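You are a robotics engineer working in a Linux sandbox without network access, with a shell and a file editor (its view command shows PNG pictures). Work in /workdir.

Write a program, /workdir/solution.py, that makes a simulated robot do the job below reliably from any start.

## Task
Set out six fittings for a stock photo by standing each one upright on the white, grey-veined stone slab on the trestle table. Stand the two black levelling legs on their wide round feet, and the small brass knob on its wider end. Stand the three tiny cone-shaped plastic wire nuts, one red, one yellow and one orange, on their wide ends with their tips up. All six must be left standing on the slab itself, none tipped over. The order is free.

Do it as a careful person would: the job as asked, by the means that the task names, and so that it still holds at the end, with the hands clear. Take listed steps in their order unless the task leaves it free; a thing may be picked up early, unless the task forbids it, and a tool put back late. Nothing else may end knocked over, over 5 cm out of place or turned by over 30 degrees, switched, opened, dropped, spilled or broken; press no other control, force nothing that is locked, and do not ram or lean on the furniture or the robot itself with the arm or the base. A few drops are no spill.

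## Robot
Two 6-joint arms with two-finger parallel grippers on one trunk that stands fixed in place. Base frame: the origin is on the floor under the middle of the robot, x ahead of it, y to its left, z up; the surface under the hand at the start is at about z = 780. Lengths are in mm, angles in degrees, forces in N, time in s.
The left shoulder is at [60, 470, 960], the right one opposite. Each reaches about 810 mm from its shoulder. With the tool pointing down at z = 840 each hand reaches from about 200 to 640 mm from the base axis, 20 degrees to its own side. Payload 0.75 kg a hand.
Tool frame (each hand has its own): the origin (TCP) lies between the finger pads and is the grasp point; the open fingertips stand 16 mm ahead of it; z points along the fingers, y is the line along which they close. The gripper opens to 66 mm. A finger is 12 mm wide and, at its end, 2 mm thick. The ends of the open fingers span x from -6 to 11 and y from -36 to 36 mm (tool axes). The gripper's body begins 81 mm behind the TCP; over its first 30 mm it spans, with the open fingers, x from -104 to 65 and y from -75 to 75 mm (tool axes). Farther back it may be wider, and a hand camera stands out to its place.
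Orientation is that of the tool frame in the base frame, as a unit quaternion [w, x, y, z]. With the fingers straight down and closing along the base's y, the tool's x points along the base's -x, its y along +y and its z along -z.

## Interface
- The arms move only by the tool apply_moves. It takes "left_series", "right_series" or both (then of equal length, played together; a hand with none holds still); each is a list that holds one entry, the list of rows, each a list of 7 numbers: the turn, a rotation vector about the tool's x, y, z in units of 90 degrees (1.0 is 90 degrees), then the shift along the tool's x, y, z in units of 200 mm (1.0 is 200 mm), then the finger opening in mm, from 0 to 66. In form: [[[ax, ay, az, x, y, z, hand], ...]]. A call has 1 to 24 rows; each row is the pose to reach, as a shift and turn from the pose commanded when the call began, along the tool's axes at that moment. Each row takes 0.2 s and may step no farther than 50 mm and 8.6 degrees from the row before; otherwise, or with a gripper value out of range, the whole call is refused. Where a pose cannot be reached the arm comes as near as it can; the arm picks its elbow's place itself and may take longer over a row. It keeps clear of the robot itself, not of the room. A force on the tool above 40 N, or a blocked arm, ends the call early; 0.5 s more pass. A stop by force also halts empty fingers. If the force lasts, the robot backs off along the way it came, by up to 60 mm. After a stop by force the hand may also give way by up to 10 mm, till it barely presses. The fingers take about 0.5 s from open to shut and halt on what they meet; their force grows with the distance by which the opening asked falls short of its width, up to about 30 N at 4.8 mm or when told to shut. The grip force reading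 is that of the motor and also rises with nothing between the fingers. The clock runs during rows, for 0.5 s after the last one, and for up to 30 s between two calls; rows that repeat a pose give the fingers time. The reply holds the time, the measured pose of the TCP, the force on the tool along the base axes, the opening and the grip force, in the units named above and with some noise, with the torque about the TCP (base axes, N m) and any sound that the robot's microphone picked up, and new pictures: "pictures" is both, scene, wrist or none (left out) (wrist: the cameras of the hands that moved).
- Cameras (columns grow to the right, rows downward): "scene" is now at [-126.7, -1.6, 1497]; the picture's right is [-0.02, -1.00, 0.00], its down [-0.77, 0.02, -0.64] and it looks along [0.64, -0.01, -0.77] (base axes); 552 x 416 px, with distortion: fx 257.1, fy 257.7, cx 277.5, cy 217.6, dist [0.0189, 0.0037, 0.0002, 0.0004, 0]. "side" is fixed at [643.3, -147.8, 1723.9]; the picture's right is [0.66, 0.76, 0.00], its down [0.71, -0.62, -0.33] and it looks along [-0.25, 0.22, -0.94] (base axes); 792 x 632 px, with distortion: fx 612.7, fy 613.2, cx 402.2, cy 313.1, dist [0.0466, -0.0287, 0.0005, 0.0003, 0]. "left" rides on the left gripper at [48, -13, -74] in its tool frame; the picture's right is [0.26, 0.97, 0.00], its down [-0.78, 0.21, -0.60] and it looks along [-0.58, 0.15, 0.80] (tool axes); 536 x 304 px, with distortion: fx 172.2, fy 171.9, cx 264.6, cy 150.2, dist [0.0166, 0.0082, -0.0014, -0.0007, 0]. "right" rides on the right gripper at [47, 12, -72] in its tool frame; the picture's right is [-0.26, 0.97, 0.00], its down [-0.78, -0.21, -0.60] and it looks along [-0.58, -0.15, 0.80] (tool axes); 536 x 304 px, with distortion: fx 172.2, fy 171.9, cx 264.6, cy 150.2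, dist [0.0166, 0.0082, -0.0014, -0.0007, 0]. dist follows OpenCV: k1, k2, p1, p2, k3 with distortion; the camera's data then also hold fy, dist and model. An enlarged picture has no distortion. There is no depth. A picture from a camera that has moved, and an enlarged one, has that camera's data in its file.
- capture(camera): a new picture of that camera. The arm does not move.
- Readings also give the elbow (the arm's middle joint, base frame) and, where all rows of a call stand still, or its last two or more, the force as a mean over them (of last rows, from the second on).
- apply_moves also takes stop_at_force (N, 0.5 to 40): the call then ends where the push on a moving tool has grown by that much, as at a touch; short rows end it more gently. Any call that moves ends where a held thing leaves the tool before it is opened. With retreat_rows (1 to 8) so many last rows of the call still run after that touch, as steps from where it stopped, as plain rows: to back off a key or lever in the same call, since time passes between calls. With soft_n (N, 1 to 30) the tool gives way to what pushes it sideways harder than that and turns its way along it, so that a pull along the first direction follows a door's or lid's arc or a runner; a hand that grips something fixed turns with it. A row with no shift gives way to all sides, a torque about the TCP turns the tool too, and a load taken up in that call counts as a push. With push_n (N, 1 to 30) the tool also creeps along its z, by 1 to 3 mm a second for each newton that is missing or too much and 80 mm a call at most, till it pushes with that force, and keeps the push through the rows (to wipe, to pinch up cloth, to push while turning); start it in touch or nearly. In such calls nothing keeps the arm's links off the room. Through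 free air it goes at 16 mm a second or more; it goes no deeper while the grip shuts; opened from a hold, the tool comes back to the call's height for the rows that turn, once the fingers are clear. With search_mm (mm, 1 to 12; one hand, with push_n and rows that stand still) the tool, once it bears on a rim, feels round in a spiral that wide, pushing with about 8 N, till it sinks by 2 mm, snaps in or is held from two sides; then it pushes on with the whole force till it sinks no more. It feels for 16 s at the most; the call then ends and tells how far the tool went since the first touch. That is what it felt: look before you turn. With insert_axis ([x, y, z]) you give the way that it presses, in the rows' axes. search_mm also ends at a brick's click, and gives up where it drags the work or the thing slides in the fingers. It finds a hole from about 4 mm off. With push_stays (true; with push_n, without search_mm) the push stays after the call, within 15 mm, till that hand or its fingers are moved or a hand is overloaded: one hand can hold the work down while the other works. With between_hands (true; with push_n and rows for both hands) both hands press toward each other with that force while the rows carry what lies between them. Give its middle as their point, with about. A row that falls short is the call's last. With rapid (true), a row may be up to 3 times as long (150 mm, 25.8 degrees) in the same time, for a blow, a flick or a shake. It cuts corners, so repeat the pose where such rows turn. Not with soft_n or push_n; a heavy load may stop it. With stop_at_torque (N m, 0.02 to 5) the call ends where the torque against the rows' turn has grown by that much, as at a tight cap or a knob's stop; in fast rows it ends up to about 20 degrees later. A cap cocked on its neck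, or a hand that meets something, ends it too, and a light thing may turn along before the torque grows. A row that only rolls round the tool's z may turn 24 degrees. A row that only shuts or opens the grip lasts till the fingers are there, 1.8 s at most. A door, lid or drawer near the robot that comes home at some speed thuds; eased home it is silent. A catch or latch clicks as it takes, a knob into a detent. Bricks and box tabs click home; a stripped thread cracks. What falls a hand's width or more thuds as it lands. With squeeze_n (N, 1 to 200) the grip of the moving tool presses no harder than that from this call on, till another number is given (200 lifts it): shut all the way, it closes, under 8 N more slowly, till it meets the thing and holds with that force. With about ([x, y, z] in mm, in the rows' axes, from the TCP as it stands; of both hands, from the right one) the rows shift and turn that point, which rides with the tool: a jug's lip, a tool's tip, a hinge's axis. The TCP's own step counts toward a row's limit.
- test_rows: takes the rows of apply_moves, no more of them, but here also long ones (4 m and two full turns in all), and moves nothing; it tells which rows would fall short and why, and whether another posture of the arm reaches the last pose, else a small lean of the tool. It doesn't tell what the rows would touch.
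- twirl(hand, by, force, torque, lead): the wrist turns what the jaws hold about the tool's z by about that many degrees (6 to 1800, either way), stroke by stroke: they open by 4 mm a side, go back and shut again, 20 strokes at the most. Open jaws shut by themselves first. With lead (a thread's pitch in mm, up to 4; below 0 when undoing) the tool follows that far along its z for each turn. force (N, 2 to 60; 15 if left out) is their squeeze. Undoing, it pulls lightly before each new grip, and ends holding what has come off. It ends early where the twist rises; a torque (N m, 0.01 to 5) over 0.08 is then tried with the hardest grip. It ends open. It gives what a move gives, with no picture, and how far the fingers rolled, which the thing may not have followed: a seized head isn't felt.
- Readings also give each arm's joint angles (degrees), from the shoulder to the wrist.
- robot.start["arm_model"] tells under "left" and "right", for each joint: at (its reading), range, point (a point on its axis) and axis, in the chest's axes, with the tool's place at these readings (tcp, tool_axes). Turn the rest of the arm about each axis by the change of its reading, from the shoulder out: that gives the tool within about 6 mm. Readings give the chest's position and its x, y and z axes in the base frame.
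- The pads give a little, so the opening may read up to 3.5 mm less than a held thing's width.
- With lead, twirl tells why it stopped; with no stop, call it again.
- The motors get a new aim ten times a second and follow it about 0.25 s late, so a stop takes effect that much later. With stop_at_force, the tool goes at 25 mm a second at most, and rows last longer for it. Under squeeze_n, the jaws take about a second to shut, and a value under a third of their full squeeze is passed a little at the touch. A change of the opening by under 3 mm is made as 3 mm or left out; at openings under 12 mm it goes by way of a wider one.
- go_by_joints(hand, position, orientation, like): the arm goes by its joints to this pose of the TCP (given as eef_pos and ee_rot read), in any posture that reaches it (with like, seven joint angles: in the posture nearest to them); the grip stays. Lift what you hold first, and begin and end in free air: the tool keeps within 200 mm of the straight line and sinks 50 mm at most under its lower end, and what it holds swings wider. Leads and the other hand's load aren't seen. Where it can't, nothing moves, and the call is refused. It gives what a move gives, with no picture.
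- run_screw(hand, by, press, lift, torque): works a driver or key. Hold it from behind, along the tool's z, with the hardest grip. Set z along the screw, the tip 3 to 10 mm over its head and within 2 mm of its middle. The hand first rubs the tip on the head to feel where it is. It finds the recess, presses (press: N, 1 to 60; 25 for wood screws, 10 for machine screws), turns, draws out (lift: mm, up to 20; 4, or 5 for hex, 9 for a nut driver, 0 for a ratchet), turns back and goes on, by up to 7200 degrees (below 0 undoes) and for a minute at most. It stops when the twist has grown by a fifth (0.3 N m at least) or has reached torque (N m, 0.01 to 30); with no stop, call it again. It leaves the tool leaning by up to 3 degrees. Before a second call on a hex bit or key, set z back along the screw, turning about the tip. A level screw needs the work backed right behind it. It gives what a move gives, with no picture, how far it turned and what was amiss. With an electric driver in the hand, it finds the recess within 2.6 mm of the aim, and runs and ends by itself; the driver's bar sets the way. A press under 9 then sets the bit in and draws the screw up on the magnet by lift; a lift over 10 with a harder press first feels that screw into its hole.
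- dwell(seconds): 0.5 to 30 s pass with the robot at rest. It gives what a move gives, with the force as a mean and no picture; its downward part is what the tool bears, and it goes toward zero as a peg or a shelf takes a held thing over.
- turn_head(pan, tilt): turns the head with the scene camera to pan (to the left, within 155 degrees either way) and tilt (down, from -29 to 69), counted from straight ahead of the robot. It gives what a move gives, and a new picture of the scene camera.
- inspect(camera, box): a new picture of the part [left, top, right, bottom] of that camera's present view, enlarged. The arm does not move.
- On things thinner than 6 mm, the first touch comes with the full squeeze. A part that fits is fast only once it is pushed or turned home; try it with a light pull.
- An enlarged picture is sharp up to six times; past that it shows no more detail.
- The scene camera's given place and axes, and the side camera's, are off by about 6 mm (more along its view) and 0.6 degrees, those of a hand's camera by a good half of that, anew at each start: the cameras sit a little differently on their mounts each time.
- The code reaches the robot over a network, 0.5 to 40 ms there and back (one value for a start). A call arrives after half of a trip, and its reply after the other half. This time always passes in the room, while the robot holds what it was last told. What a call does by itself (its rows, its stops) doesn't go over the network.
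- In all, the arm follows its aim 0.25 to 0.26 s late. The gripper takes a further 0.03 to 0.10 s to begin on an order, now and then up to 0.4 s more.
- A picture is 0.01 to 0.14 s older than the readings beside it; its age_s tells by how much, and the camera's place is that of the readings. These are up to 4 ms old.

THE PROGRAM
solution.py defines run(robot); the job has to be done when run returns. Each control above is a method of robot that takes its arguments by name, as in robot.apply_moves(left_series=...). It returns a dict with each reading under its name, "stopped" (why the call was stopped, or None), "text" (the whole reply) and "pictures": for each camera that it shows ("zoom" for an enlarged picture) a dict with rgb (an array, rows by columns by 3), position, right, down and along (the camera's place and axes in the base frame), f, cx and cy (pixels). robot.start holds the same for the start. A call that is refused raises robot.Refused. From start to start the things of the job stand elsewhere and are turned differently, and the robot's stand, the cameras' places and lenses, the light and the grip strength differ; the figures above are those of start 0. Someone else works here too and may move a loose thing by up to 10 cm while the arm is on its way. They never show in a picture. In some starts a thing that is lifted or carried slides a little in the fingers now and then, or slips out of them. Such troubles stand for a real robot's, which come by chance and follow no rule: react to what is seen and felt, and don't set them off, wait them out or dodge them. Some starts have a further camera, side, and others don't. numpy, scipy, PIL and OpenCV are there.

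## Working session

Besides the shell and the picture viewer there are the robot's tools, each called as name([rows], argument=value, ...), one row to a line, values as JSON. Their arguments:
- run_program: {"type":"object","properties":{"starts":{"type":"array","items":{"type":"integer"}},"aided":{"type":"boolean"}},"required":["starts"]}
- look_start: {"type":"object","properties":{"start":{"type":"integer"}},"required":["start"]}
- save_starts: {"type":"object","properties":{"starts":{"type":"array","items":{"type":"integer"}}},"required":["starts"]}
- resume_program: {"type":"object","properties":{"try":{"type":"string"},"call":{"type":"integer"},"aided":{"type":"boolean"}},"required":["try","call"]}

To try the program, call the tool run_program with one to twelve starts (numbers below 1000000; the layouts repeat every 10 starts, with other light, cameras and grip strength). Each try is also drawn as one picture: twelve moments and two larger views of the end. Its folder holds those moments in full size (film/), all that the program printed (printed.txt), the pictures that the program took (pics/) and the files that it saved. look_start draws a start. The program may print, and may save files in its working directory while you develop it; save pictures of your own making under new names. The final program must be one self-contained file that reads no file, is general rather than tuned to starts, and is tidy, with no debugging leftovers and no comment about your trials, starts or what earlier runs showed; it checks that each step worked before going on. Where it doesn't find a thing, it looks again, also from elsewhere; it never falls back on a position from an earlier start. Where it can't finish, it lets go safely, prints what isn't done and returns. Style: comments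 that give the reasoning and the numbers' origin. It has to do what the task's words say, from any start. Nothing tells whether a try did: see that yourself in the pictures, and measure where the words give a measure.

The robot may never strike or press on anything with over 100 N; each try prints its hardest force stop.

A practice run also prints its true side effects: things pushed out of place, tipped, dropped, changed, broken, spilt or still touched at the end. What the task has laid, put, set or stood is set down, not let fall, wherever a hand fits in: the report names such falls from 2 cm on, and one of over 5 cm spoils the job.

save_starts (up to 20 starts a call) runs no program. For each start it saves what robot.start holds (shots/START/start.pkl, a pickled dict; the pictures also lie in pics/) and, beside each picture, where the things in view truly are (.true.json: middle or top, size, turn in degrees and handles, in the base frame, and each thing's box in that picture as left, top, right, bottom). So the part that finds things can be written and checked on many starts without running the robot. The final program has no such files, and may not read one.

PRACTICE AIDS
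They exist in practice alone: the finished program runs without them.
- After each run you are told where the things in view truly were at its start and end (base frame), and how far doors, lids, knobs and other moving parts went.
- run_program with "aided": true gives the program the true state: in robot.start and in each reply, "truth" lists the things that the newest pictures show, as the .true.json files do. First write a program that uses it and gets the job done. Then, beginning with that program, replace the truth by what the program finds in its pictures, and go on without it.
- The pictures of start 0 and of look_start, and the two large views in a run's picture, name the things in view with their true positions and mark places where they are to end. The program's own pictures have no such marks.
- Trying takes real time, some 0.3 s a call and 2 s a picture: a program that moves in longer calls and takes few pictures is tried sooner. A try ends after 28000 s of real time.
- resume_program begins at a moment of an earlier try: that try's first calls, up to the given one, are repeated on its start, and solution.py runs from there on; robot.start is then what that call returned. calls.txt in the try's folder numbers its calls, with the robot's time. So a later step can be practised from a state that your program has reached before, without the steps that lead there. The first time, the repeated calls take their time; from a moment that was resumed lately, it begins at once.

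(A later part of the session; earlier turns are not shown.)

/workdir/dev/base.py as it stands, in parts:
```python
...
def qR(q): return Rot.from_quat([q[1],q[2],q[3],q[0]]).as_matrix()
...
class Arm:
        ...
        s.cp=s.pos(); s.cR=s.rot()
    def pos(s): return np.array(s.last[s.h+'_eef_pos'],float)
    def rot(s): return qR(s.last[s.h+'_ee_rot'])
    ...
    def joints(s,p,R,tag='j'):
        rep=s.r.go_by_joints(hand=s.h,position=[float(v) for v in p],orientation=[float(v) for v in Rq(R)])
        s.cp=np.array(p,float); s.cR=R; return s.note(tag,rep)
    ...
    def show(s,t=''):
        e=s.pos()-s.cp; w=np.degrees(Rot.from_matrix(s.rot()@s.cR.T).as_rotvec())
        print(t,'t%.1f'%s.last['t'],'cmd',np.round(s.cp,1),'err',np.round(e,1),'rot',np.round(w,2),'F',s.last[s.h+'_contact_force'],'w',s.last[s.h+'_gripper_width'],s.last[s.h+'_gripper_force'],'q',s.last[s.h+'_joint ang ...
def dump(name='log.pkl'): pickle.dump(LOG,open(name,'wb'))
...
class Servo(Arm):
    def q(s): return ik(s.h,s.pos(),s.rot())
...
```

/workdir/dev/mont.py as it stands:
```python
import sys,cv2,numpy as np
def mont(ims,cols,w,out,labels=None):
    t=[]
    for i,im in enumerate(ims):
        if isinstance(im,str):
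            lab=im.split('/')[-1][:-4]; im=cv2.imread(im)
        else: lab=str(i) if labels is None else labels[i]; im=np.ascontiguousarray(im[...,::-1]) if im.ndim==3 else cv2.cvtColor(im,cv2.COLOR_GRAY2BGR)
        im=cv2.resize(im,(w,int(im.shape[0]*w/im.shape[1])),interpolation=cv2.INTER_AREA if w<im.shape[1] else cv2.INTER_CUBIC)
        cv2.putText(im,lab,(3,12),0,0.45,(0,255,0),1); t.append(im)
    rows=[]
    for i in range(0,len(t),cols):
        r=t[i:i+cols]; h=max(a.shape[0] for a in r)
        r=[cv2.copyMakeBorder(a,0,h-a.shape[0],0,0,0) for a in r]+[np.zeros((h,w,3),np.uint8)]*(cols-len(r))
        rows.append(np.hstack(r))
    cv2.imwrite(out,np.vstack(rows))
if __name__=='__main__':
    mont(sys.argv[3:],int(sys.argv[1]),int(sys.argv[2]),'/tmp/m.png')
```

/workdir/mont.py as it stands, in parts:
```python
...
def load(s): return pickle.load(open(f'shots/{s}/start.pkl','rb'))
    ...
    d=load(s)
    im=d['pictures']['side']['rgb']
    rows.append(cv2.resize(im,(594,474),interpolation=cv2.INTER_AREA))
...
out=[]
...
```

View /tmp/m.png

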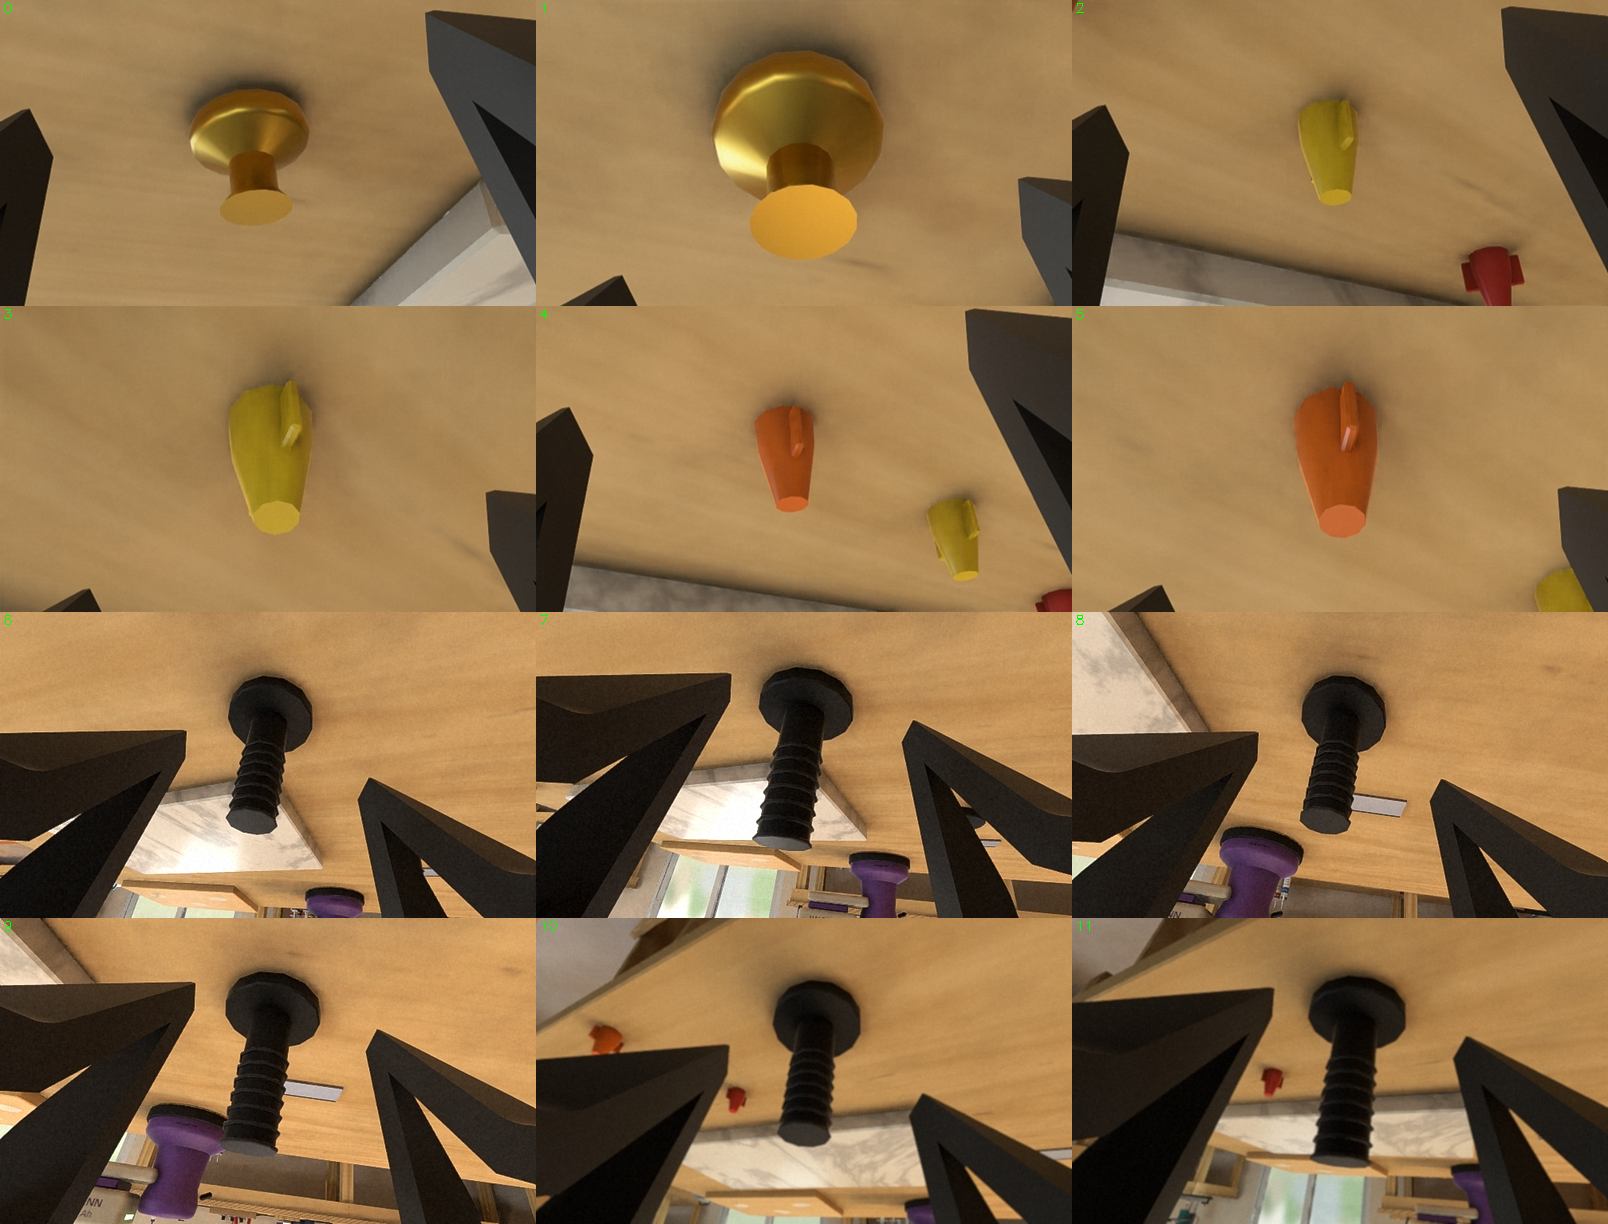

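```bash
cd /workdir; cat > dev/vis0.py <<'E'
import numpy as np, cv2
from scipy.spatial.transform import Rotation as Rot
from scipy.ndimage import map_coordinates
from scipy.optimize import least_squares
class View:
    def __init__(s,pic):
        s.rgb=pic['rgb'].astype(np.float32); s.origin=np.array(pic['position'],float)
        s.axes=np.array([pic['right'],pic['down'],pic['along']],float); s.f=pic['f']; s.c=np.array([pic['cx'],pic['cy']],float)
        s.size=np.array(s.rgb.shape[1::-1])
    def project(s,P):
        d=(np.asarray(P)-s.origin)@s.axes.T
        return s.c+s.f*d[...,:2]/np.maximum(d[...,2:],1.0)
    def ray(s,uv):
        xy=(np.asarray(uv,float)-s.c)/s.f
        return np.concatenate([xy,np.ones_like(xy[...,:1])],-1)@s.axes
    def on_plane(s,uv,z):
        r=s.ray(uv); return s.origin+r*((z-s.origin[2])/r[...,2:])
def hulls(uv,parts):
    return [p[cv2.convexHull(uv[p].astype(np.float32),returnPoints=False)[:,0]] for p in parts]
def outline(uv,parts,size,count=240):
    H=hulls(uv,parts); E=[]
    for a in H:
        b=np.roll(a,-1); d=uv[b]-uv[a]; l=np.linalg.norm(d,axis=1)+1e-9
        E.append((a,b,l,np.c_[d[:,1],-d[:,0]]/l[:,None]))
    step=np.clip(sum(e[2].sum() for e in E)/count/1.5,1.0,4.0); out=[]
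    for k,(a,b,l,n) in enumerate(E):
        cum=np.r_[0,np.cumsum(l)]; t=np.arange(step/2,cum[-1],step); e=np.searchsorted(cum,t)-1; w=(t-cum[e])/l[e]
        p=uv[a[e]]*(1-w[:,None])+uv[b[e]]*w[:,None]; keep=((p>2)&(p<size-3)).all(1); q=p+0.8*n[e]
        for m,(a2,_,_,n2) in enumerate(E):
            if m!=k: keep&=(q@n2.T-(uv[a2]*n2).sum(1)).max(1)>0
        out.append((a[e][keep],b[e][keep],w[keep],n[e][keep],p[keep]))
    return [np.concatenate(c) for c in zip(*out)]
def edges(img,p,n,reach):
    t=np.arange(-reach-1,reach+1.01,0.5); xy=p[:,None]+t[None,:,None]*n[:,None]
    v=map_coordinates(img,[xy[...,1],xy[...,0]],order=1,mode='nearest')
    g=(v[:,:-4]-v[:,4:])/2; t=t[2:-2]
    k=np.clip(np.argmax(g*np.exp(-0.5*(t/reach)**2),1),1,len(t)-2); r=np.arange(len(p))
    a,b,c=g[r,k-1],g[r,k],g[r,k+1]
    off=t[k]+0.5*np.clip(0.5*(a-c)/np.minimum(a-2*b+c,-1e-6),-1,1)
    return off,b
def fit(view,img,model,parts,x,x0,sigma,reaches):
    x=np.array(x,float)
    for reach in reaches:
        sm=cv2.GaussianBlur(img,(0,0),max(0.8,reach/6))
        i,j,w,n,p=outline(view.project(model(x)),parts,view.size)
        off,g=edges(sm,p,n,reach); tgt=(p*n).sum(1)+off; wt=np.sqrt(np.clip(g/np.percentile(g,60),0,1))
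        def res(x):
            V=model(x); return (view.project(V[i]*(1-w[:,None])+V[j]*w[:,None])*n).sum(1)-tgt
        for _ in range(3):
            r=res(x); J=np.array([(res(x+d)-r)/1e-3 for d in np.eye(len(x))*1e-3]).T
            W=wt**2/(1+(r/(0.4*reach))**2)**2*0.1
            x=x-np.linalg.solve(J.T@(J*W[:,None])+np.diag(sigma**-2.),J.T@(W*r)+(x-x0)/sigma**2)
    return x,res(x),wt,(i,j,w,n,tgt)
def lathe(profile,n=24):
    a=np.arange(n)*2*np.pi/n
    V=np.concatenate([np.c_[r*np.cos(a),r*np.sin(a),np.full(n,z)] for z,r in profile])
    return V,[np.arange(k*n,(k+2)*n) for k in range(len(profile)-1)]
def draw(view,V,parts,im=None,col=(0,255,255)):
    im=np.clip(view.rgb,0,255).astype(np.uint8) if im is None else im
    for p in outline(view.project(V),parts,view.size)[4]: cv2.circle(im,tuple(int(round(c)) for c in p),0,col,-1)
    return im
E
cat > dev/fit_finger.py <<'E'
import sys,glob; sys.path.insert(0,'dev')
from base import *
from vis0 import *
from mont import mont
np.set_printoptions(precision=2,suppress=True,linewidth=200)
def fingers(g,w):
    xa,xb,th,top,low,ry,y0,zb=g; L=40; V=[]
    for s in (1,-1):
        y=w/2+y0
        V+=[[xa,s*y,16],[xa,s*(y+th),16],[xb,s*y,16+zb],[xb,s*(y+th),16+zb],[xa+top*L,s*y,16-L],[xa+top*L,s*(y+th+ry*L),16-L],[xb-low*L,s*y,16-L],[xb-low*L,s*(y+th+ry*L),16-L]]
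    return np.array(V,float)
parts=[np.arange(8),np.arange(8,16)]
G={}
for f in sorted(glob.glob('runs/005_start*/log.pkl')):
    for e in pickle.load(open(f,'rb')):
        if e['tag']=='tips':
            h=e['h']; st=e['state']; v=View(e['rep']['pictures']['zoom']); R=qR(st[h+'_ee_rot']); p=np.array(st[h+'_eef_pos'])
            v.origin=R.T@(v.origin-p); v.axes=v.axes@R
            G.setdefault((f,h),[]).append((v,st[h+'_gripper_width'],-v.rgb[...,0]))
def moved(V,x): return (V-[48,0,-74])@Rot.from_rotvec(np.radians(x[3:])).as_matrix().T+[48,0,-74]+x[:3]
g=np.array([6,-6,1.3,0.28,0.0,0.4,0,0]); sig=np.array([6,6,6,.3,.3,.3])
X={k:np.zeros(6) for k in G}
for k in G:
    v,w,img=G[k][0]; X[k]=fit(v,img,lambda x:moved(fingers(g,w),x),parts,X[k],np.zeros(6),sig,[40,30,20,12,8])[0]
for reach in (20,14,10,6,4,3,2,2):
    M=[]
    for k in G:
        for v,w,img in G[k]:
            i,j,ww,n,p=outline(v.project(moved(fingers(g,w),X[k])),parts,v.size); off,gr=edges(cv2.GaussianBlur(img,(0,0),1),p,n,reach)
            ok=(gr>10)&((i%8<4)|(j%8<4))&(np.where(i%8<4,ww,1-ww)<0.65)|((i%8<4)&(j%8<4)); M.append((k,v,w,i[ok],j[ok],ww[ok],n[ok],((p*n).sum(1)+off)[ok]))
    keys=list(G)
    def res(z):
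        o=[]
        for k,v,w,i,j,ww,n,t in M:
            V=moved(fingers(z[:8],w),z[8+6*keys.index(k):][:6]); o.append((v.project(V[i]*(1-ww[:,None])+V[j]*ww[:,None])*n).sum(1)-t)
        return np.r_[np.concatenate(o),(z[8:].reshape(-1,6)/sig).ravel()]
    r=least_squares(res,np.r_[g,np.concatenate([X[k] for k in keys])],loss='soft_l1',f_scale=1,max_nfev=15,x_scale='jac')
    g=r.x[:8]; X={k:r.x[8+6*i:][:6] for i,k in enumerate(keys)}; print(reach,g.round(3),np.median(abs(r.fun)))
for k in X: print(k,X[k],[w for _,w,_ in G[k]])
mont([draw(v,moved(fingers(g,w),X[k]),parts) for k in list(G)[:2] for v,w,_ in G[k]],3,536,'/tmp/m.png')
E
python3 dev/fit_finger.py
```

```text
20 [ 8.81 -2.08  0.39  0.21  0.14  0.37  0.94 -1.15] 0.7685770273759971
14 [ 8.86 -1.76  0.57  0.23  0.13  0.37  0.83  0.14] 0.6335658042886223
10 [ 8.8  -1.82  0.67  0.22  0.14  0.38  0.77  0.41] 0.6288074815035003
6 [ 8.79 -1.81  0.73  0.23  0.14  0.38  0.78  0.37] 0.6228677795378417
4 [ 8.78 -1.81  0.78  0.22  0.13  0.38  0.76  0.33] 0.6177026820356062
3 [ 8.8  -1.78  0.83  0.22  0.13  0.38  0.73  0.31] 0.6050535389341292
2 [ 8.85 -1.71  0.91  0.22  0.12  0.38  0.68  0.3 ] 0.5867402465585201
2 [ 8.91 -1.65  0.96  0.22  0.12  0.39  0.64  0.31] 0.5823012887528023
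('runs/005_start0/log.pkl', 'right') [-5.88 -0.14 12.07  0.23 -0.    0.31] [66.0, 40.0, 13.9]
('runs/005_start0/log.pkl', 'left') [ 3.38 -2.1   1.01 -0.51  0.11 -0.1 ] [66.0, 40.0, 13.9]
('runs/005_start12/log.pkl', 'right') [-0.61 -1.64  3.05  0.92 -0.27  0.63] [66.0, 40.0, 13.9]
('runs/005_start12/log.pkl', 'left') [ 0.47 -3.9   4.07 -0.72  0.33  0.04] [66.0, 40.0, 13.9]
('runs/005_start25/log.pkl', 'right') [ 3.51  3.76 -3.59  0.3   0.32 -0.44] [65.9, 40.2, 14.0]
('runs/005_start25/log.pkl', 'left') [-2.99 -1.84  2.9  -1.04 -0.12 -0.4 ] [65.9, 40.2, 14.0]
('runs/005_start37/log.pkl', 'right') [-2.6   1.34  1.59  0.82 -0.02  0.28] [66.0, 40.0, 14.0]
('runs/005_start37/log.pkl', 'left') [ 4.24  1.09 -7.39 -0.62 -0.26 -0.31] [66.0, 40.0, 14.0]
```

View /tmp/m.png

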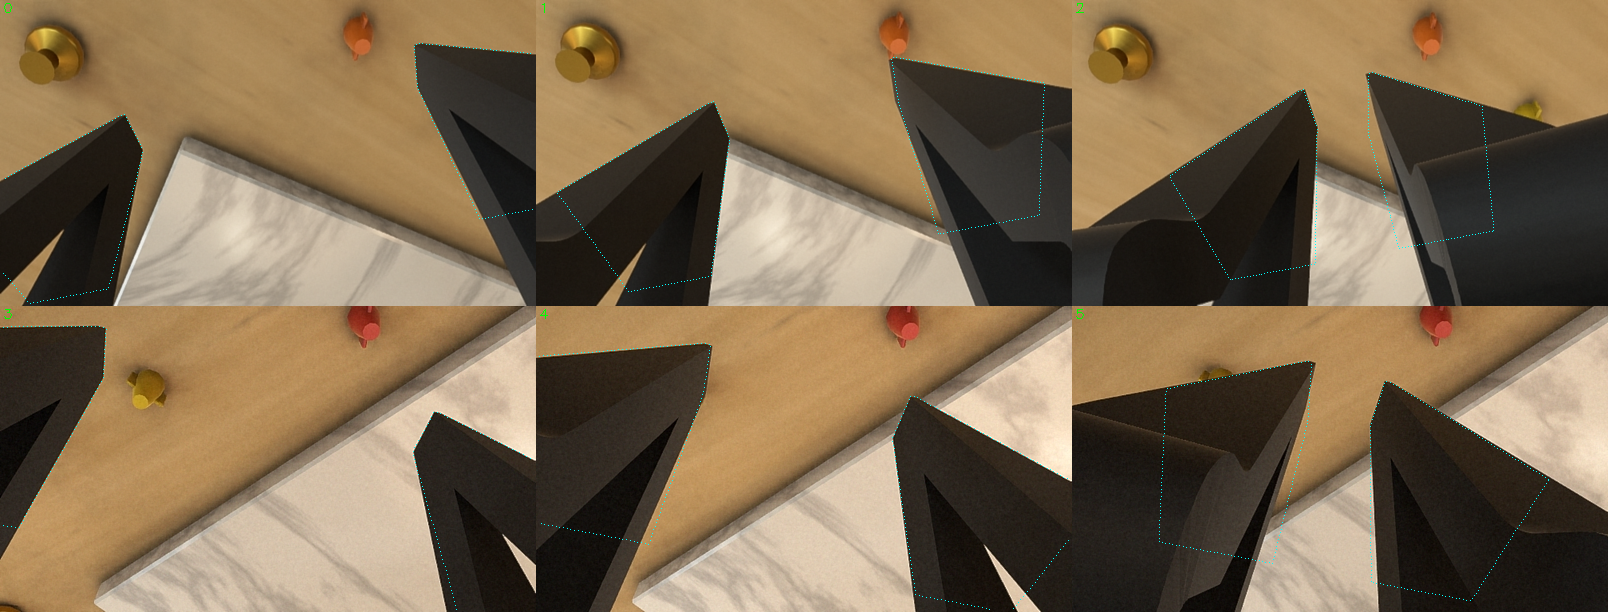

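```bash
cd /workdir; python3 - <<'E'
s=open('dev/fit_finger.py').read()
a=s.index('def fingers'); b=s.index('parts=[np')
s=s[:a]+'''def fingers(g,w):
    xa,xb,th,top,low,ry,y0,zb,sl,yb=g; L=40; V=[]
    for s in (1,-1):
        y=w/2+y0
        V+=[[xa,s*y,16],[xa,s*(y+th),16],[xb,s*(y+yb),16+zb],[xb,s*(y+yb+th),16+zb],[xa+top*L,s*(y+sl*L),16-L],[xa+top*L,s*(y+th+ry*L),16-L],[xb-low*L,s*(y+yb+sl*L),16-L],[xb-low*L,s*(y+th+ry*L),16-L]]
    return np.array(V,float)
'''+s[b:]
s=s.replace('g=np.array([6,-6,1.3,0.28,0.0,0.4,0,0])','g=np.array([8,-3,1.3,0.22,0.12,0.39,0,0,0.05,0])').replace('z[:8]','z[:10]').replace('8+6*','10+6*').replace('z[8:]','z[10:]').replace('r.x[:8]','r.x[:10]').replace('max_nfev=15','max_nfev=40')
open('dev/fit_finger.py','w').write(s)
E
python3 dev/fit_finger.py
```

```text
20 [ 9.74 -0.32  1.88  0.19  0.36  0.47 -0.08 -0.34  0.1   0.01] 0.3713058773197986
14 [ 9.59 -0.11  1.59  0.19  0.39  0.47  0.06 -0.66  0.12 -0.21] 0.36591626369133223
10 [ 9.62 -0.06  1.6   0.19  0.39  0.47  0.05 -0.62  0.11 -0.2 ] 0.3706428560176107
6 [ 9.61 -0.06  1.61  0.19  0.38  0.47  0.06 -0.62  0.11 -0.21] 0.3516631364524585
4 [ 9.63 -0.05  1.6   0.19  0.38  0.47  0.05 -0.59  0.11 -0.2 ] 0.3413856273175888
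3 [ 9.64 -0.04  1.6   0.19  0.38  0.47  0.06 -0.58  0.11 -0.2 ] 0.34548940587167465
2 [ 9.63 -0.03  1.58  0.19  0.38  0.47  0.06 -0.59  0.11 -0.21] 0.35609444544357416
2 [ 9.64 -0.03  1.59  0.19  0.38  0.47  0.06 -0.59  0.11 -0.21] 0.3614586169057219
('runs/005_start0/log.pkl', 'right') [-5.84 -2.01 10.28 -0.76 -0.06 -0.12] [66.0, 40.0, 13.9]
('runs/005_start0/log.pkl', 'left') [ 3.67 -0.3  -0.6   0.46 -0.15  0.31] [66.0, 40.0, 13.9]
('runs/005_start12/log.pkl', 'right') [-0.49 -3.6   1.14 -0.2  -0.35  0.21] [66.0, 40.0, 13.9]
('runs/005_start12/log.pkl', 'left') [ 0.45 -3.14  2.09 -0.21  0.32  0.07] [66.0, 40.0, 13.9]
('runs/005_start25/log.pkl', 'right') [ 3.61  3.04 -5.2  -0.13  0.17 -0.53] [65.9, 40.2, 14.0]
('runs/005_start25/log.pkl', 'left') [-3.06  0.08  0.76 -0.02 -0.02  0.04] [65.9, 40.2, 14.0]
('runs/005_start37/log.pkl', 'right') [-2.95 -0.44 -0.35 -0.13  0.2  -0.15] [66.0, 40.0, 14.0]
('runs/005_start37/log.pkl', 'left') [ 4.14  3.28 -9.01  0.58 -0.26  0.19] [66.0, 40.0, 14.0]
```

```bash
cd /workdir; cat > dev/fit_finger2.py <<'E'
import sys,glob; sys.path.insert(0,'dev')
from base import *
from vis0 import *
from mont import mont
np.set_printoptions(precision=2,suppress=True,linewidth=200)
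exec(open('dev/fit_finger.py').read().split('np.set_printoptions(precision=2,suppress=True,linewidth=200)')[1].split('G={}')[0])
def moved(V,x): return (V-[48,0,-74])@Rot.from_rotvec(np.radians(x[3:])).as_matrix().T+[48,0,-74]+x[:3]
g=np.array([9.64,-0.03,1.59,0.19,0.38,0.47,0.06,-0.59,0.11,-0.21]); sig=np.array([6,6,6,.3,.3,.3]); X=[]; ims=[]
for s in range(20):
    st=pickle.load(open(f'shots/{s}/start.pkl','rb'))
    for h in ('left','right'):
        c=dict(st['pictures'][h]); K=np.array([[c['f'],0,c['cx']],[0,c['fy'],c['cy']],[0,0,1]])
        K2=np.array([[c['f']*2.76,0,268],[0,c['f']*2.76,220],[0,0,1]])
        m=cv2.initUndistortRectifyMap(K,c['dist'],None,K2,(536,304),cv2.CV_32FC1); c['rgb']=cv2.remap(c['rgb'],*m,cv2.INTER_CUBIC); c.update(f=K2[0,0],cx=268,cy=220)
        v=View(c); R=qR(st[h+'_ee_rot']); p=np.array(st[h+'_eef_pos']); v.origin=R.T@(v.origin-p); v.axes=v.axes@R
        x,r,wt,_=fit(v,-v.rgb[...,0],lambda x:moved(fingers(g,66),x),parts,np.zeros(6),np.zeros(6),sig,[40,30,20,12,8,5,4])
        X.append(np.r_[x,np.median(abs(r[wt>0.7])),v.origin]); ims.append(draw(v,moved(fingers(g,66),x),parts))
X=np.array(X); print(X[:,6]); ok=X[:,6]<1.2
print(ok.sum(),X[ok].mean(0),X[ok].std(0)); print(X[ok].min(0),X[ok].max(0)); print(np.corrcoef(X[ok][:,[0,1,2,7,9]].T))
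E
python3 dev/fit_finger2.py
```

```text
[0.18 0.23 0.2  0.25 0.27 0.28 0.28 0.38 0.23 0.19 0.24 0.16 0.29 0.23 0.25 0.27 0.25 0.25 0.33 0.3  0.17 0.21 0.3  0.22 0.17 0.21 0.3  0.21 0.32 0.22 0.21 0.3  0.27 0.21 0.25 0.21 0.26 0.25 0.28
 0.29]
40 [ -1.3   -0.47  -0.65   0.01   0.01  -0.     0.25  48.55   0.1  -73.94] [ 3.19  2.33  4.07  0.12  0.04  0.14  0.05  0.45 12.81  0.68]
[-11.56  -6.54  -6.65  -0.25  -0.08  -0.3    0.16  47.33 -13.51 -74.76] [  4.39   3.06   9.87   0.23   0.09   0.28   0.38  49.22  13.55 -71.72]
[[ 1.   -0.03 -0.59  0.31 -0.23]
 [-0.03  1.    0.12 -0.11  0.25]
 [-0.59  0.12  1.   -0.48  0.38]
 [ 0.31 -0.11 -0.48  1.   -0.53]
 [-0.23  0.25  0.38 -0.53  1.  ]]
```

```bash
cd /workdir; cat > dev/fit_obj.py <<'E'
import sys,glob; sys.path.insert(0,'dev')
from base import *
from vis0 import *
from mont import mont
np.set_printoptions(precision=2,suppress=True,linewidth=200)
exec(open('dev/fit_finger.py').read().split('np.set_printoptions(precision=2,suppress=True,linewidth=200)')[1].split('G={}')[0]); fparts=parts
fg=np.array([8.35,-1.32,1.59,0.19,0.38,0.47,0.06,-0.59,0.11,-0.21])
def box(x,y,z0,z1): return np.array([[a,b,c] for a in x for b in y for c in (z0,z1)],float)
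def nut(g):
    V,P=lathe([(0,g[0]),(g[1],g[2]),(g[3],g[4])]); return np.r_[V,box((-g[5],g[5]),(-g[6],g[6]),g[7],g[8])],P+[len(V)+np.arange(8)]
def knob(g): return lathe([(0,g[0]),(g[1],g[2]),(g[3],g[4]),(g[5],g[6]),(g[7],g[6]),(g[8],g[9])])
def leg(g): return lathe([(0,g[0]),(g[1],g[0]),(g[2],g[3]),(g[4],g[5]),(g[6],g[5])])
kind=sys.argv[1]; shape={'nut':nut,'knob':knob,'leg':leg}[kind]
g=np.array({'nut':[7,11,6,24,3.3,9,0.7,2,13],'knob':[12,3,15,7,14,15,5,24,28,8],'leg':[30,8,12,11,32,12,90]}[kind],float); g0=g.copy(); ng=len(g)
def feat(v):
    if kind=='leg': return -v.rgb[...,0]
    m=np.median(v.rgb[v.rgb[...,0]>90],0); return v.rgb[...,0]*m[2]/m[0]-v.rgb[...,2]
S=[]
for f in sorted(glob.glob('runs/005_start*/log.pkl')):
    mount={}; last=None
    for e in pickle.load(open(f,'rb')):
        if e['tag'] not in('tips','objz'): continue
        h=e['h']; st=e['state']; v=View(e['rep']['pictures']['zoom']); R=qR(st[h+'_ee_rot']); p=np.array(st[h+'_eef_pos'])
        if e['tag']=='tips' and h not in mount:
            mount[h]=fit(v,-v.rgb[...,0],lambda x:(fingers(fg,66)+x)@R.T+p,fparts,np.zeros(3),np.zeros(3),np.full(3,6.),[40,30,20,12,8,5,4])[0]
        if e['tag']=='objz' and kind in e['thing']['name']:
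            v.origin=v.origin-R@mount[h]; t=e['thing']
            if last!=(t['centre']): S.append(dict(t=t,f=f,h=h,V=[])); last=t['centre']
            S[-1]['V'].append((v,feat(v)))
def posed(V,t,x): return V@(Rot.from_rotvec(np.radians(np.r_[x[3:5],0]))*Rot.from_rotvec([0,0,np.radians(t['yaw'])])).as_matrix().T+np.r_[t['centre'][:2],780]+x[:3]
sig=np.array([10,10,10,1.5,1.5])
for s in S:
    s['X']=[]
    for v,img in s['V']:
        V,P=shape(g); x=np.zeros(5)
        m=(cv2.GaussianBlur(img,(0,0),2)>(18 if kind!='leg' else -60)).astype(np.uint8); n,lab,stt,cen=cv2.connectedComponentsWithStats(m)
        c=v.project(posed(V,s['t'],x).mean(0)); k=min([k for k in range(1,n) if stt[k,4]>500],key=lambda k:np.linalg.norm(cen[k]-c))
        d=(posed(V,s['t'],x).mean(0)-v.origin)@v.axes[2]; x[:3]=(v.ray(cen[k])-v.ray(c))*d
        s['X'].append(fit(v,img,lambda x:posed(V,s['t'],x),P,x,np.zeros(5),sig,[20,14,10,6,4])[0])
for reach in (8,6,4,3,3):
    M=[]; V,P=shape(g)
    for a,s in enumerate(S):
        for (v,img),x in zip(s['V'],s['X']):
            i,j,w,n,p=outline(v.project(posed(V,s['t'],x)),P,v.size,120); off,gr=edges(cv2.GaussianBlur(img,(0,0),1),p,n,reach); ok=gr>0.4*np.median(gr)
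            M.append((s,v,i[ok],j[ok],w[ok],n[ok],((p*n).sum(1)+off)[ok]))
    def res(z):
        o=[]; V0=shape(z[:ng])[0]; X=z[ng:].reshape(-1,5)
        for (s,v,i,j,w,n,t),x in zip(M,X):
            V=posed(V0,s['t'],x); o.append(0.5*((v.project(V[i]*(1-w[:,None])+V[j]*w[:,None])*n).sum(1)-t))
        X4=X.reshape(-1,4,5); dev=X4-X4.mean(1,keepdims=True)
        return np.r_[np.concatenate(o),(X/sig).ravel(),(dev/[.7,.7,.7,.3,.3]).ravel(),(z[:ng]-g0)/3]
    r=least_squares(res,np.r_[g,np.concatenate([x for s in S for x in s['X']])],loss='soft_l1',f_scale=1,max_nfev=8,x_scale='jac')
    g=r.x[:ng]; X=r.x[ng:].reshape(-1,4,5)
    for s,x in zip(S,X): s['X']=list(x)
    print(reach,g,2*np.median(abs(r.fun)))
for s in S: print(s['f'][9:16],s['h'],s['t']['centre'],np.mean(s['X'],0),np.std(s['X'],0)[:3])
V,P=shape(g); mont([draw(v,posed(V,s['t'],x),P)[:,100:436] for s in S[:3] for (v,_),x in list(zip(s['V'],s['X']))[2:]],6,268,f'/tmp/m_{kind}.png')
E
export OMP_NUM_THREADS=1; (python3 dev/fit_obj.py nut > /tmp/o1 2>&1 &  python3 dev/fit_obj.py knob; python3 dev/fit_obj.py leg; wait; cat /tmp/o1); python3 dev/mont.py 1 1608 /tmp/m_nut.png /tmp/m_knob.png /tmp/m_leg.png
```

```text
8 [11.95  3.27 15.13  6.86 14.83 14.44  5.63 26.96 26.96  8.47] 0.7465054891737424
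6 [12.3   2.87 15.21  6.81 15.2  14.26  5.71 24.24 26.85  8.8 ] 0.5930507795075712
4 [11.82  3.03 15.01  7.24 15.34 14.08  5.69 22.08 27.25  8.83] 0.49806162290273903
3 [11.89  2.69 14.8   7.22 15.42 13.32  5.7  23.03 27.15  8.85] 0.42630747956345516
3 [11.84  2.58 14.7   7.27 15.46 15.02  5.7  23.2  27.21  8.86] 0.4232105282944545
start0/ right [525.0, -192.0, 794.0] [ 0.72 -1.76  4.29  2.86 -1.21] [0.53 1.63 0.4 ]
start12 right [457.0, -225.0, 794.0] [ 5.2   4.62 -2.13  0.35 -2.08] [1.12 8.3  2.34]
start25 right [505.0, -103.0, 794.0] [-0.98 -0.79 -1.24 -2.07 -2.01] [1.13 1.37 0.4 ]
start37 right [554.0, -188.0, 794.0] [ 0.35 -3.85  0.44  0.8  -0.17] [0.5  0.89 0.36]
8 [29.71  7.97 12.05  9.33 33.33 13.61 89.61] 0.36672369646930747
6 [29.66  7.95 12.23  9.78 33.94 13.63 89.63] 0.34530442168271236
4 [29.65  7.94 12.21  9.74 34.61 13.63 89.53] 0.34703292445698253
3 [29.64  7.94 12.15 10.13 35.75 13.63 89.48] 0.3395162364735569
3 [29.63  7.95 12.08 10.48 37.57 13.64 89.43] 0.3436554354556165
start0/ left [432.0, 266.0, 825.0] [ 1.34 -2.78  2.83 -0.29 -1.06] [0.2  0.28 0.17]
start0/ left [638.0, 380.0, 825.0] [ 1.48 -0.89  2.75  0.26 -1.1 ] [0.1  0.26 0.15]
start25 left [349.0, 380.0, 825.0] [ 2.55 -3.38  4.53 -0.82 -1.89] [0.57 0.73 0.29]
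start37 left [372.0, 230.0, 825.0] [-0.33  0.81  0.38 -0.97  0.41] [1.15 1.04 0.1 ]
start37 left [438.0, 455.0, 825.0] [-0.54  0.88  0.05 -1.02 -0.12] [0.32 1.5  0.12]
8 [ 7.26 10.1   6.28 22.6   3.49 10.14  0.87  2.46 12.76] 0.44640741736142786
6 [ 7.67 10.01  6.75 23.74  3.77 10.79  0.88  2.52 13.52] 0.39216421746749575
4 [ 7.65  9.42  6.88 23.74  3.77 10.78  0.87  2.51 13.52] 0.3859619517673707
3 [ 7.63  8.94  6.99 23.75  3.78 10.78  0.87  2.55 13.54] 0.3635146799339566
3 [ 7.62  8.53  7.07 23.77  3.79 10.78  0.88  2.57 13.55] 0.3672537601690209
start0/ right [435.0, 20.0, 792.0] [ 0.17 -0.58  2.24  2.01  1.65] [1.09 1.27 0.38]
start0/ right [427.0, -58.0, 792.0] [ 0.46 -1.47  2.68  1.64  1.54] [0.97 1.44 0.33]
start12 right [555.0, -193.0, 792.0] [ 6.3   0.11 -2.64 -0.78  0.47] [0.14 0.27 0.35]
start12 right [335.0, -53.0, 792.0] [ 4.95  2.64 -1.9  -0.6  -0.37] [0.37 0.37 0.36]
start25 right [356.0, 26.0, 792.0] [-0.74 -3.15 -0.97 -1.49 -2.61] [1.48 0.59 0.66]
start25 right [311.0, 62.0, 792.0] [-0.15 -3.26 -2.37 -3.29 -1.64] [1.64 0.52 0.27]
start37 right [449.0, -143.0, 792.0] [-0.12 -5.46  0.63  0.34  0.22] [0.5  0.94 0.46]
start37 right [324.0, 71.0, 792.0] [ 1.91 -6.31 -1.36 -1.04  1.54] [0.56 0.4  0.32]
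```

View /tmp/m.png

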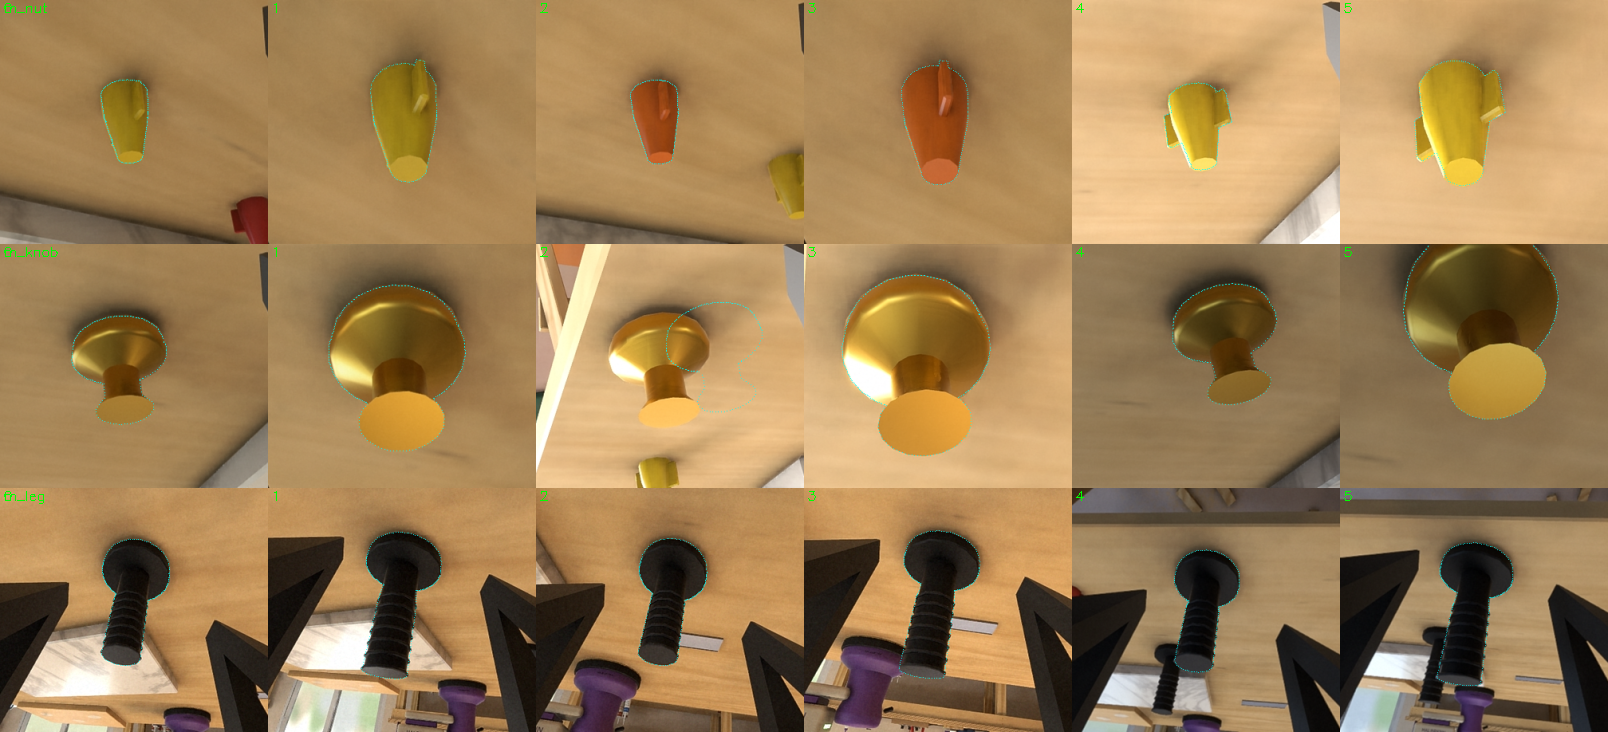

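```bash
cd /workdir; export OMP_NUM_THREADS=1; sed -i "s/if e\['tag'\]=='objz' and kind in e\['thing'\]\['name'\]:/if e['tag']=='objz' and kind in e['thing']['name'] and not (kind=='knob' and '12' in f):/; s/for reach in (8,6,4,3,3)/for reach in (6,4,3,3,3,3)/" dev/fit_obj.py; python3 dev/fit_obj.py knob; cat > /tmp/t.py <<'E'
import sys,glob; sys.path.insert(0,'dev')
from base import *
np.set_printoptions(precision=2,suppress=True,linewidth=200)
for f in sorted(glob.glob('runs/005_start*/log.pkl')):
    o={}
    for e in pickle.load(open(f,'rb')):
        if e['tag']=='objz':
            im=e['rep']['pictures']['zoom']['rgb'].astype(float); m=np.median(im[im[...,0]>90],0)
            o.setdefault(e['h'],[]).append('%d/%.2f/%.2f'%(m[0],np.log(m[0]/m[1]),np.log(m[0]/m[2])))
    for h in o: print(f[9:16],h,*o[h][:12])
for s in (0,3,8):
    print(s,*['%d/%.2f/%.2f'%(m[0],np.log(m[0]/m[1]),np.log(m[0]/m[2])) for e in pickle.load(open(f'runs/003_start{s}/log.pkl','rb')) if e['tag']=='tile' for m in [np.median(e['rep']['pictures']['zoom']['rgb'].reshape(-1,3),0)]])
E
python3 /tmp/t.py
```

```text
6 [11.94  3.42 15.08  6.66 14.8  14.92  5.65 23.8  27.02  8.37] 0.6924773750382123
4 [12.47  3.   15.34  6.7  15.34 14.42  5.8  23.26 27.05  8.81] 0.5843649477571944
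3 [12.39  2.73 15.13  6.79 15.46 14.56  5.78 23.24 26.98  8.87] 0.4708272525089825
3 [12.14  2.61 14.9   7.04 15.51 14.91  5.8  23.31 27.17  8.89] 0.4079041873339406
3 [11.96  2.55 14.76  7.19 15.54 15.1   5.79 23.39 27.3   8.9 ] 0.40153247780142465
3 [11.91  2.51 14.71  7.2  15.55 15.07  5.79 23.41 27.34  8.9 ] 0.4036394078010801
start0/ right [525.0, -192.0, 794.0] [ 1.17 -1.58  3.82  2.9  -1.33] [0.63 1.6  0.38]
start25 right [505.0, -103.0, 794.0] [-0.63 -0.54 -1.7  -1.96 -2.11] [1.04 1.45 0.41]
start37 right [554.0, -188.0, 794.0] [ 0.8  -3.67 -0.03  0.86 -0.31] [0.59 0.84 0.36]
start0/ right 182/0.22/0.65 173/0.22/0.65 162/0.21/0.63 166/0.22/0.67 167/0.24/0.70 173/0.24/0.70 161/0.25/0.71 167/0.24/0.69 188/0.23/0.68 175/0.24/0.70 179/0.25/0.71 174/0.24/0.69
start0/ left 199/0.28/0.75 202/0.28/0.75 198/0.28/0.74 193/0.27/0.74 204/0.29/0.80 211/0.30/0.80 193/0.29/0.79 207/0.29/0.78
start12 right 225/0.20/0.53 214/0.21/0.55 202/0.18/0.46 209/0.21/0.56 234/0.21/0.55 214/0.21/0.55 229/0.20/0.51 221/0.22/0.56 220/0.23/0.61 217/0.23/0.62 222/0.23/0.62 195/0.24/0.62
start25 right 156/0.17/0.52 151/0.18/0.54 144/0.18/0.53 139/0.18/0.55 156/0.20/0.56 167/0.19/0.56 159/0.19/0.57 157/0.20/0.57 148/0.20/0.58 153/0.20/0.58 155/0.20/0.58 155/0.21/0.59
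start25 left 166/0.18/0.53 167/0.19/0.53 166/0.19/0.54 172/0.19/0.52
start37 right 194/0.24/0.72 177/0.25/0.76 199/0.24/0.72 175/0.24/0.76 197/0.25/0.75 176/0.25/0.76 204/0.25/0.74 191/0.25/0.75 197/0.27/0.78 176/0.27/0.80 185/0.27/0.80 202/0.26/0.79
start37 left 196/0.28/0.80 180/0.29/0.81 186/0.28/0.81 174/0.28/0.80 173/0.30/0.86 177/0.30/0.86 183/0.30/0.84 176/0.29/0.83
0 180/0.27/0.74 165/0.25/0.70 173/0.24/0.68 177/0.23/0.64 166/0.14/0.42 179/0.20/0.56 163/0.12/0.25 163/0.10/0.16
3 173/0.24/0.62 173/0.23/0.60 174/0.22/0.54 178/0.20/0.54 175/0.13/0.31 191/0.17/0.46 171/0.12/0.19 177/0.09/0.08
8 165/0.33/0.80 133/0.31/0.70 168/0.33/0.78 168/0.30/0.73 182/0.25/0.60 179/0.27/0.68 166/0.20/0.40 169/0.18/0.39
```

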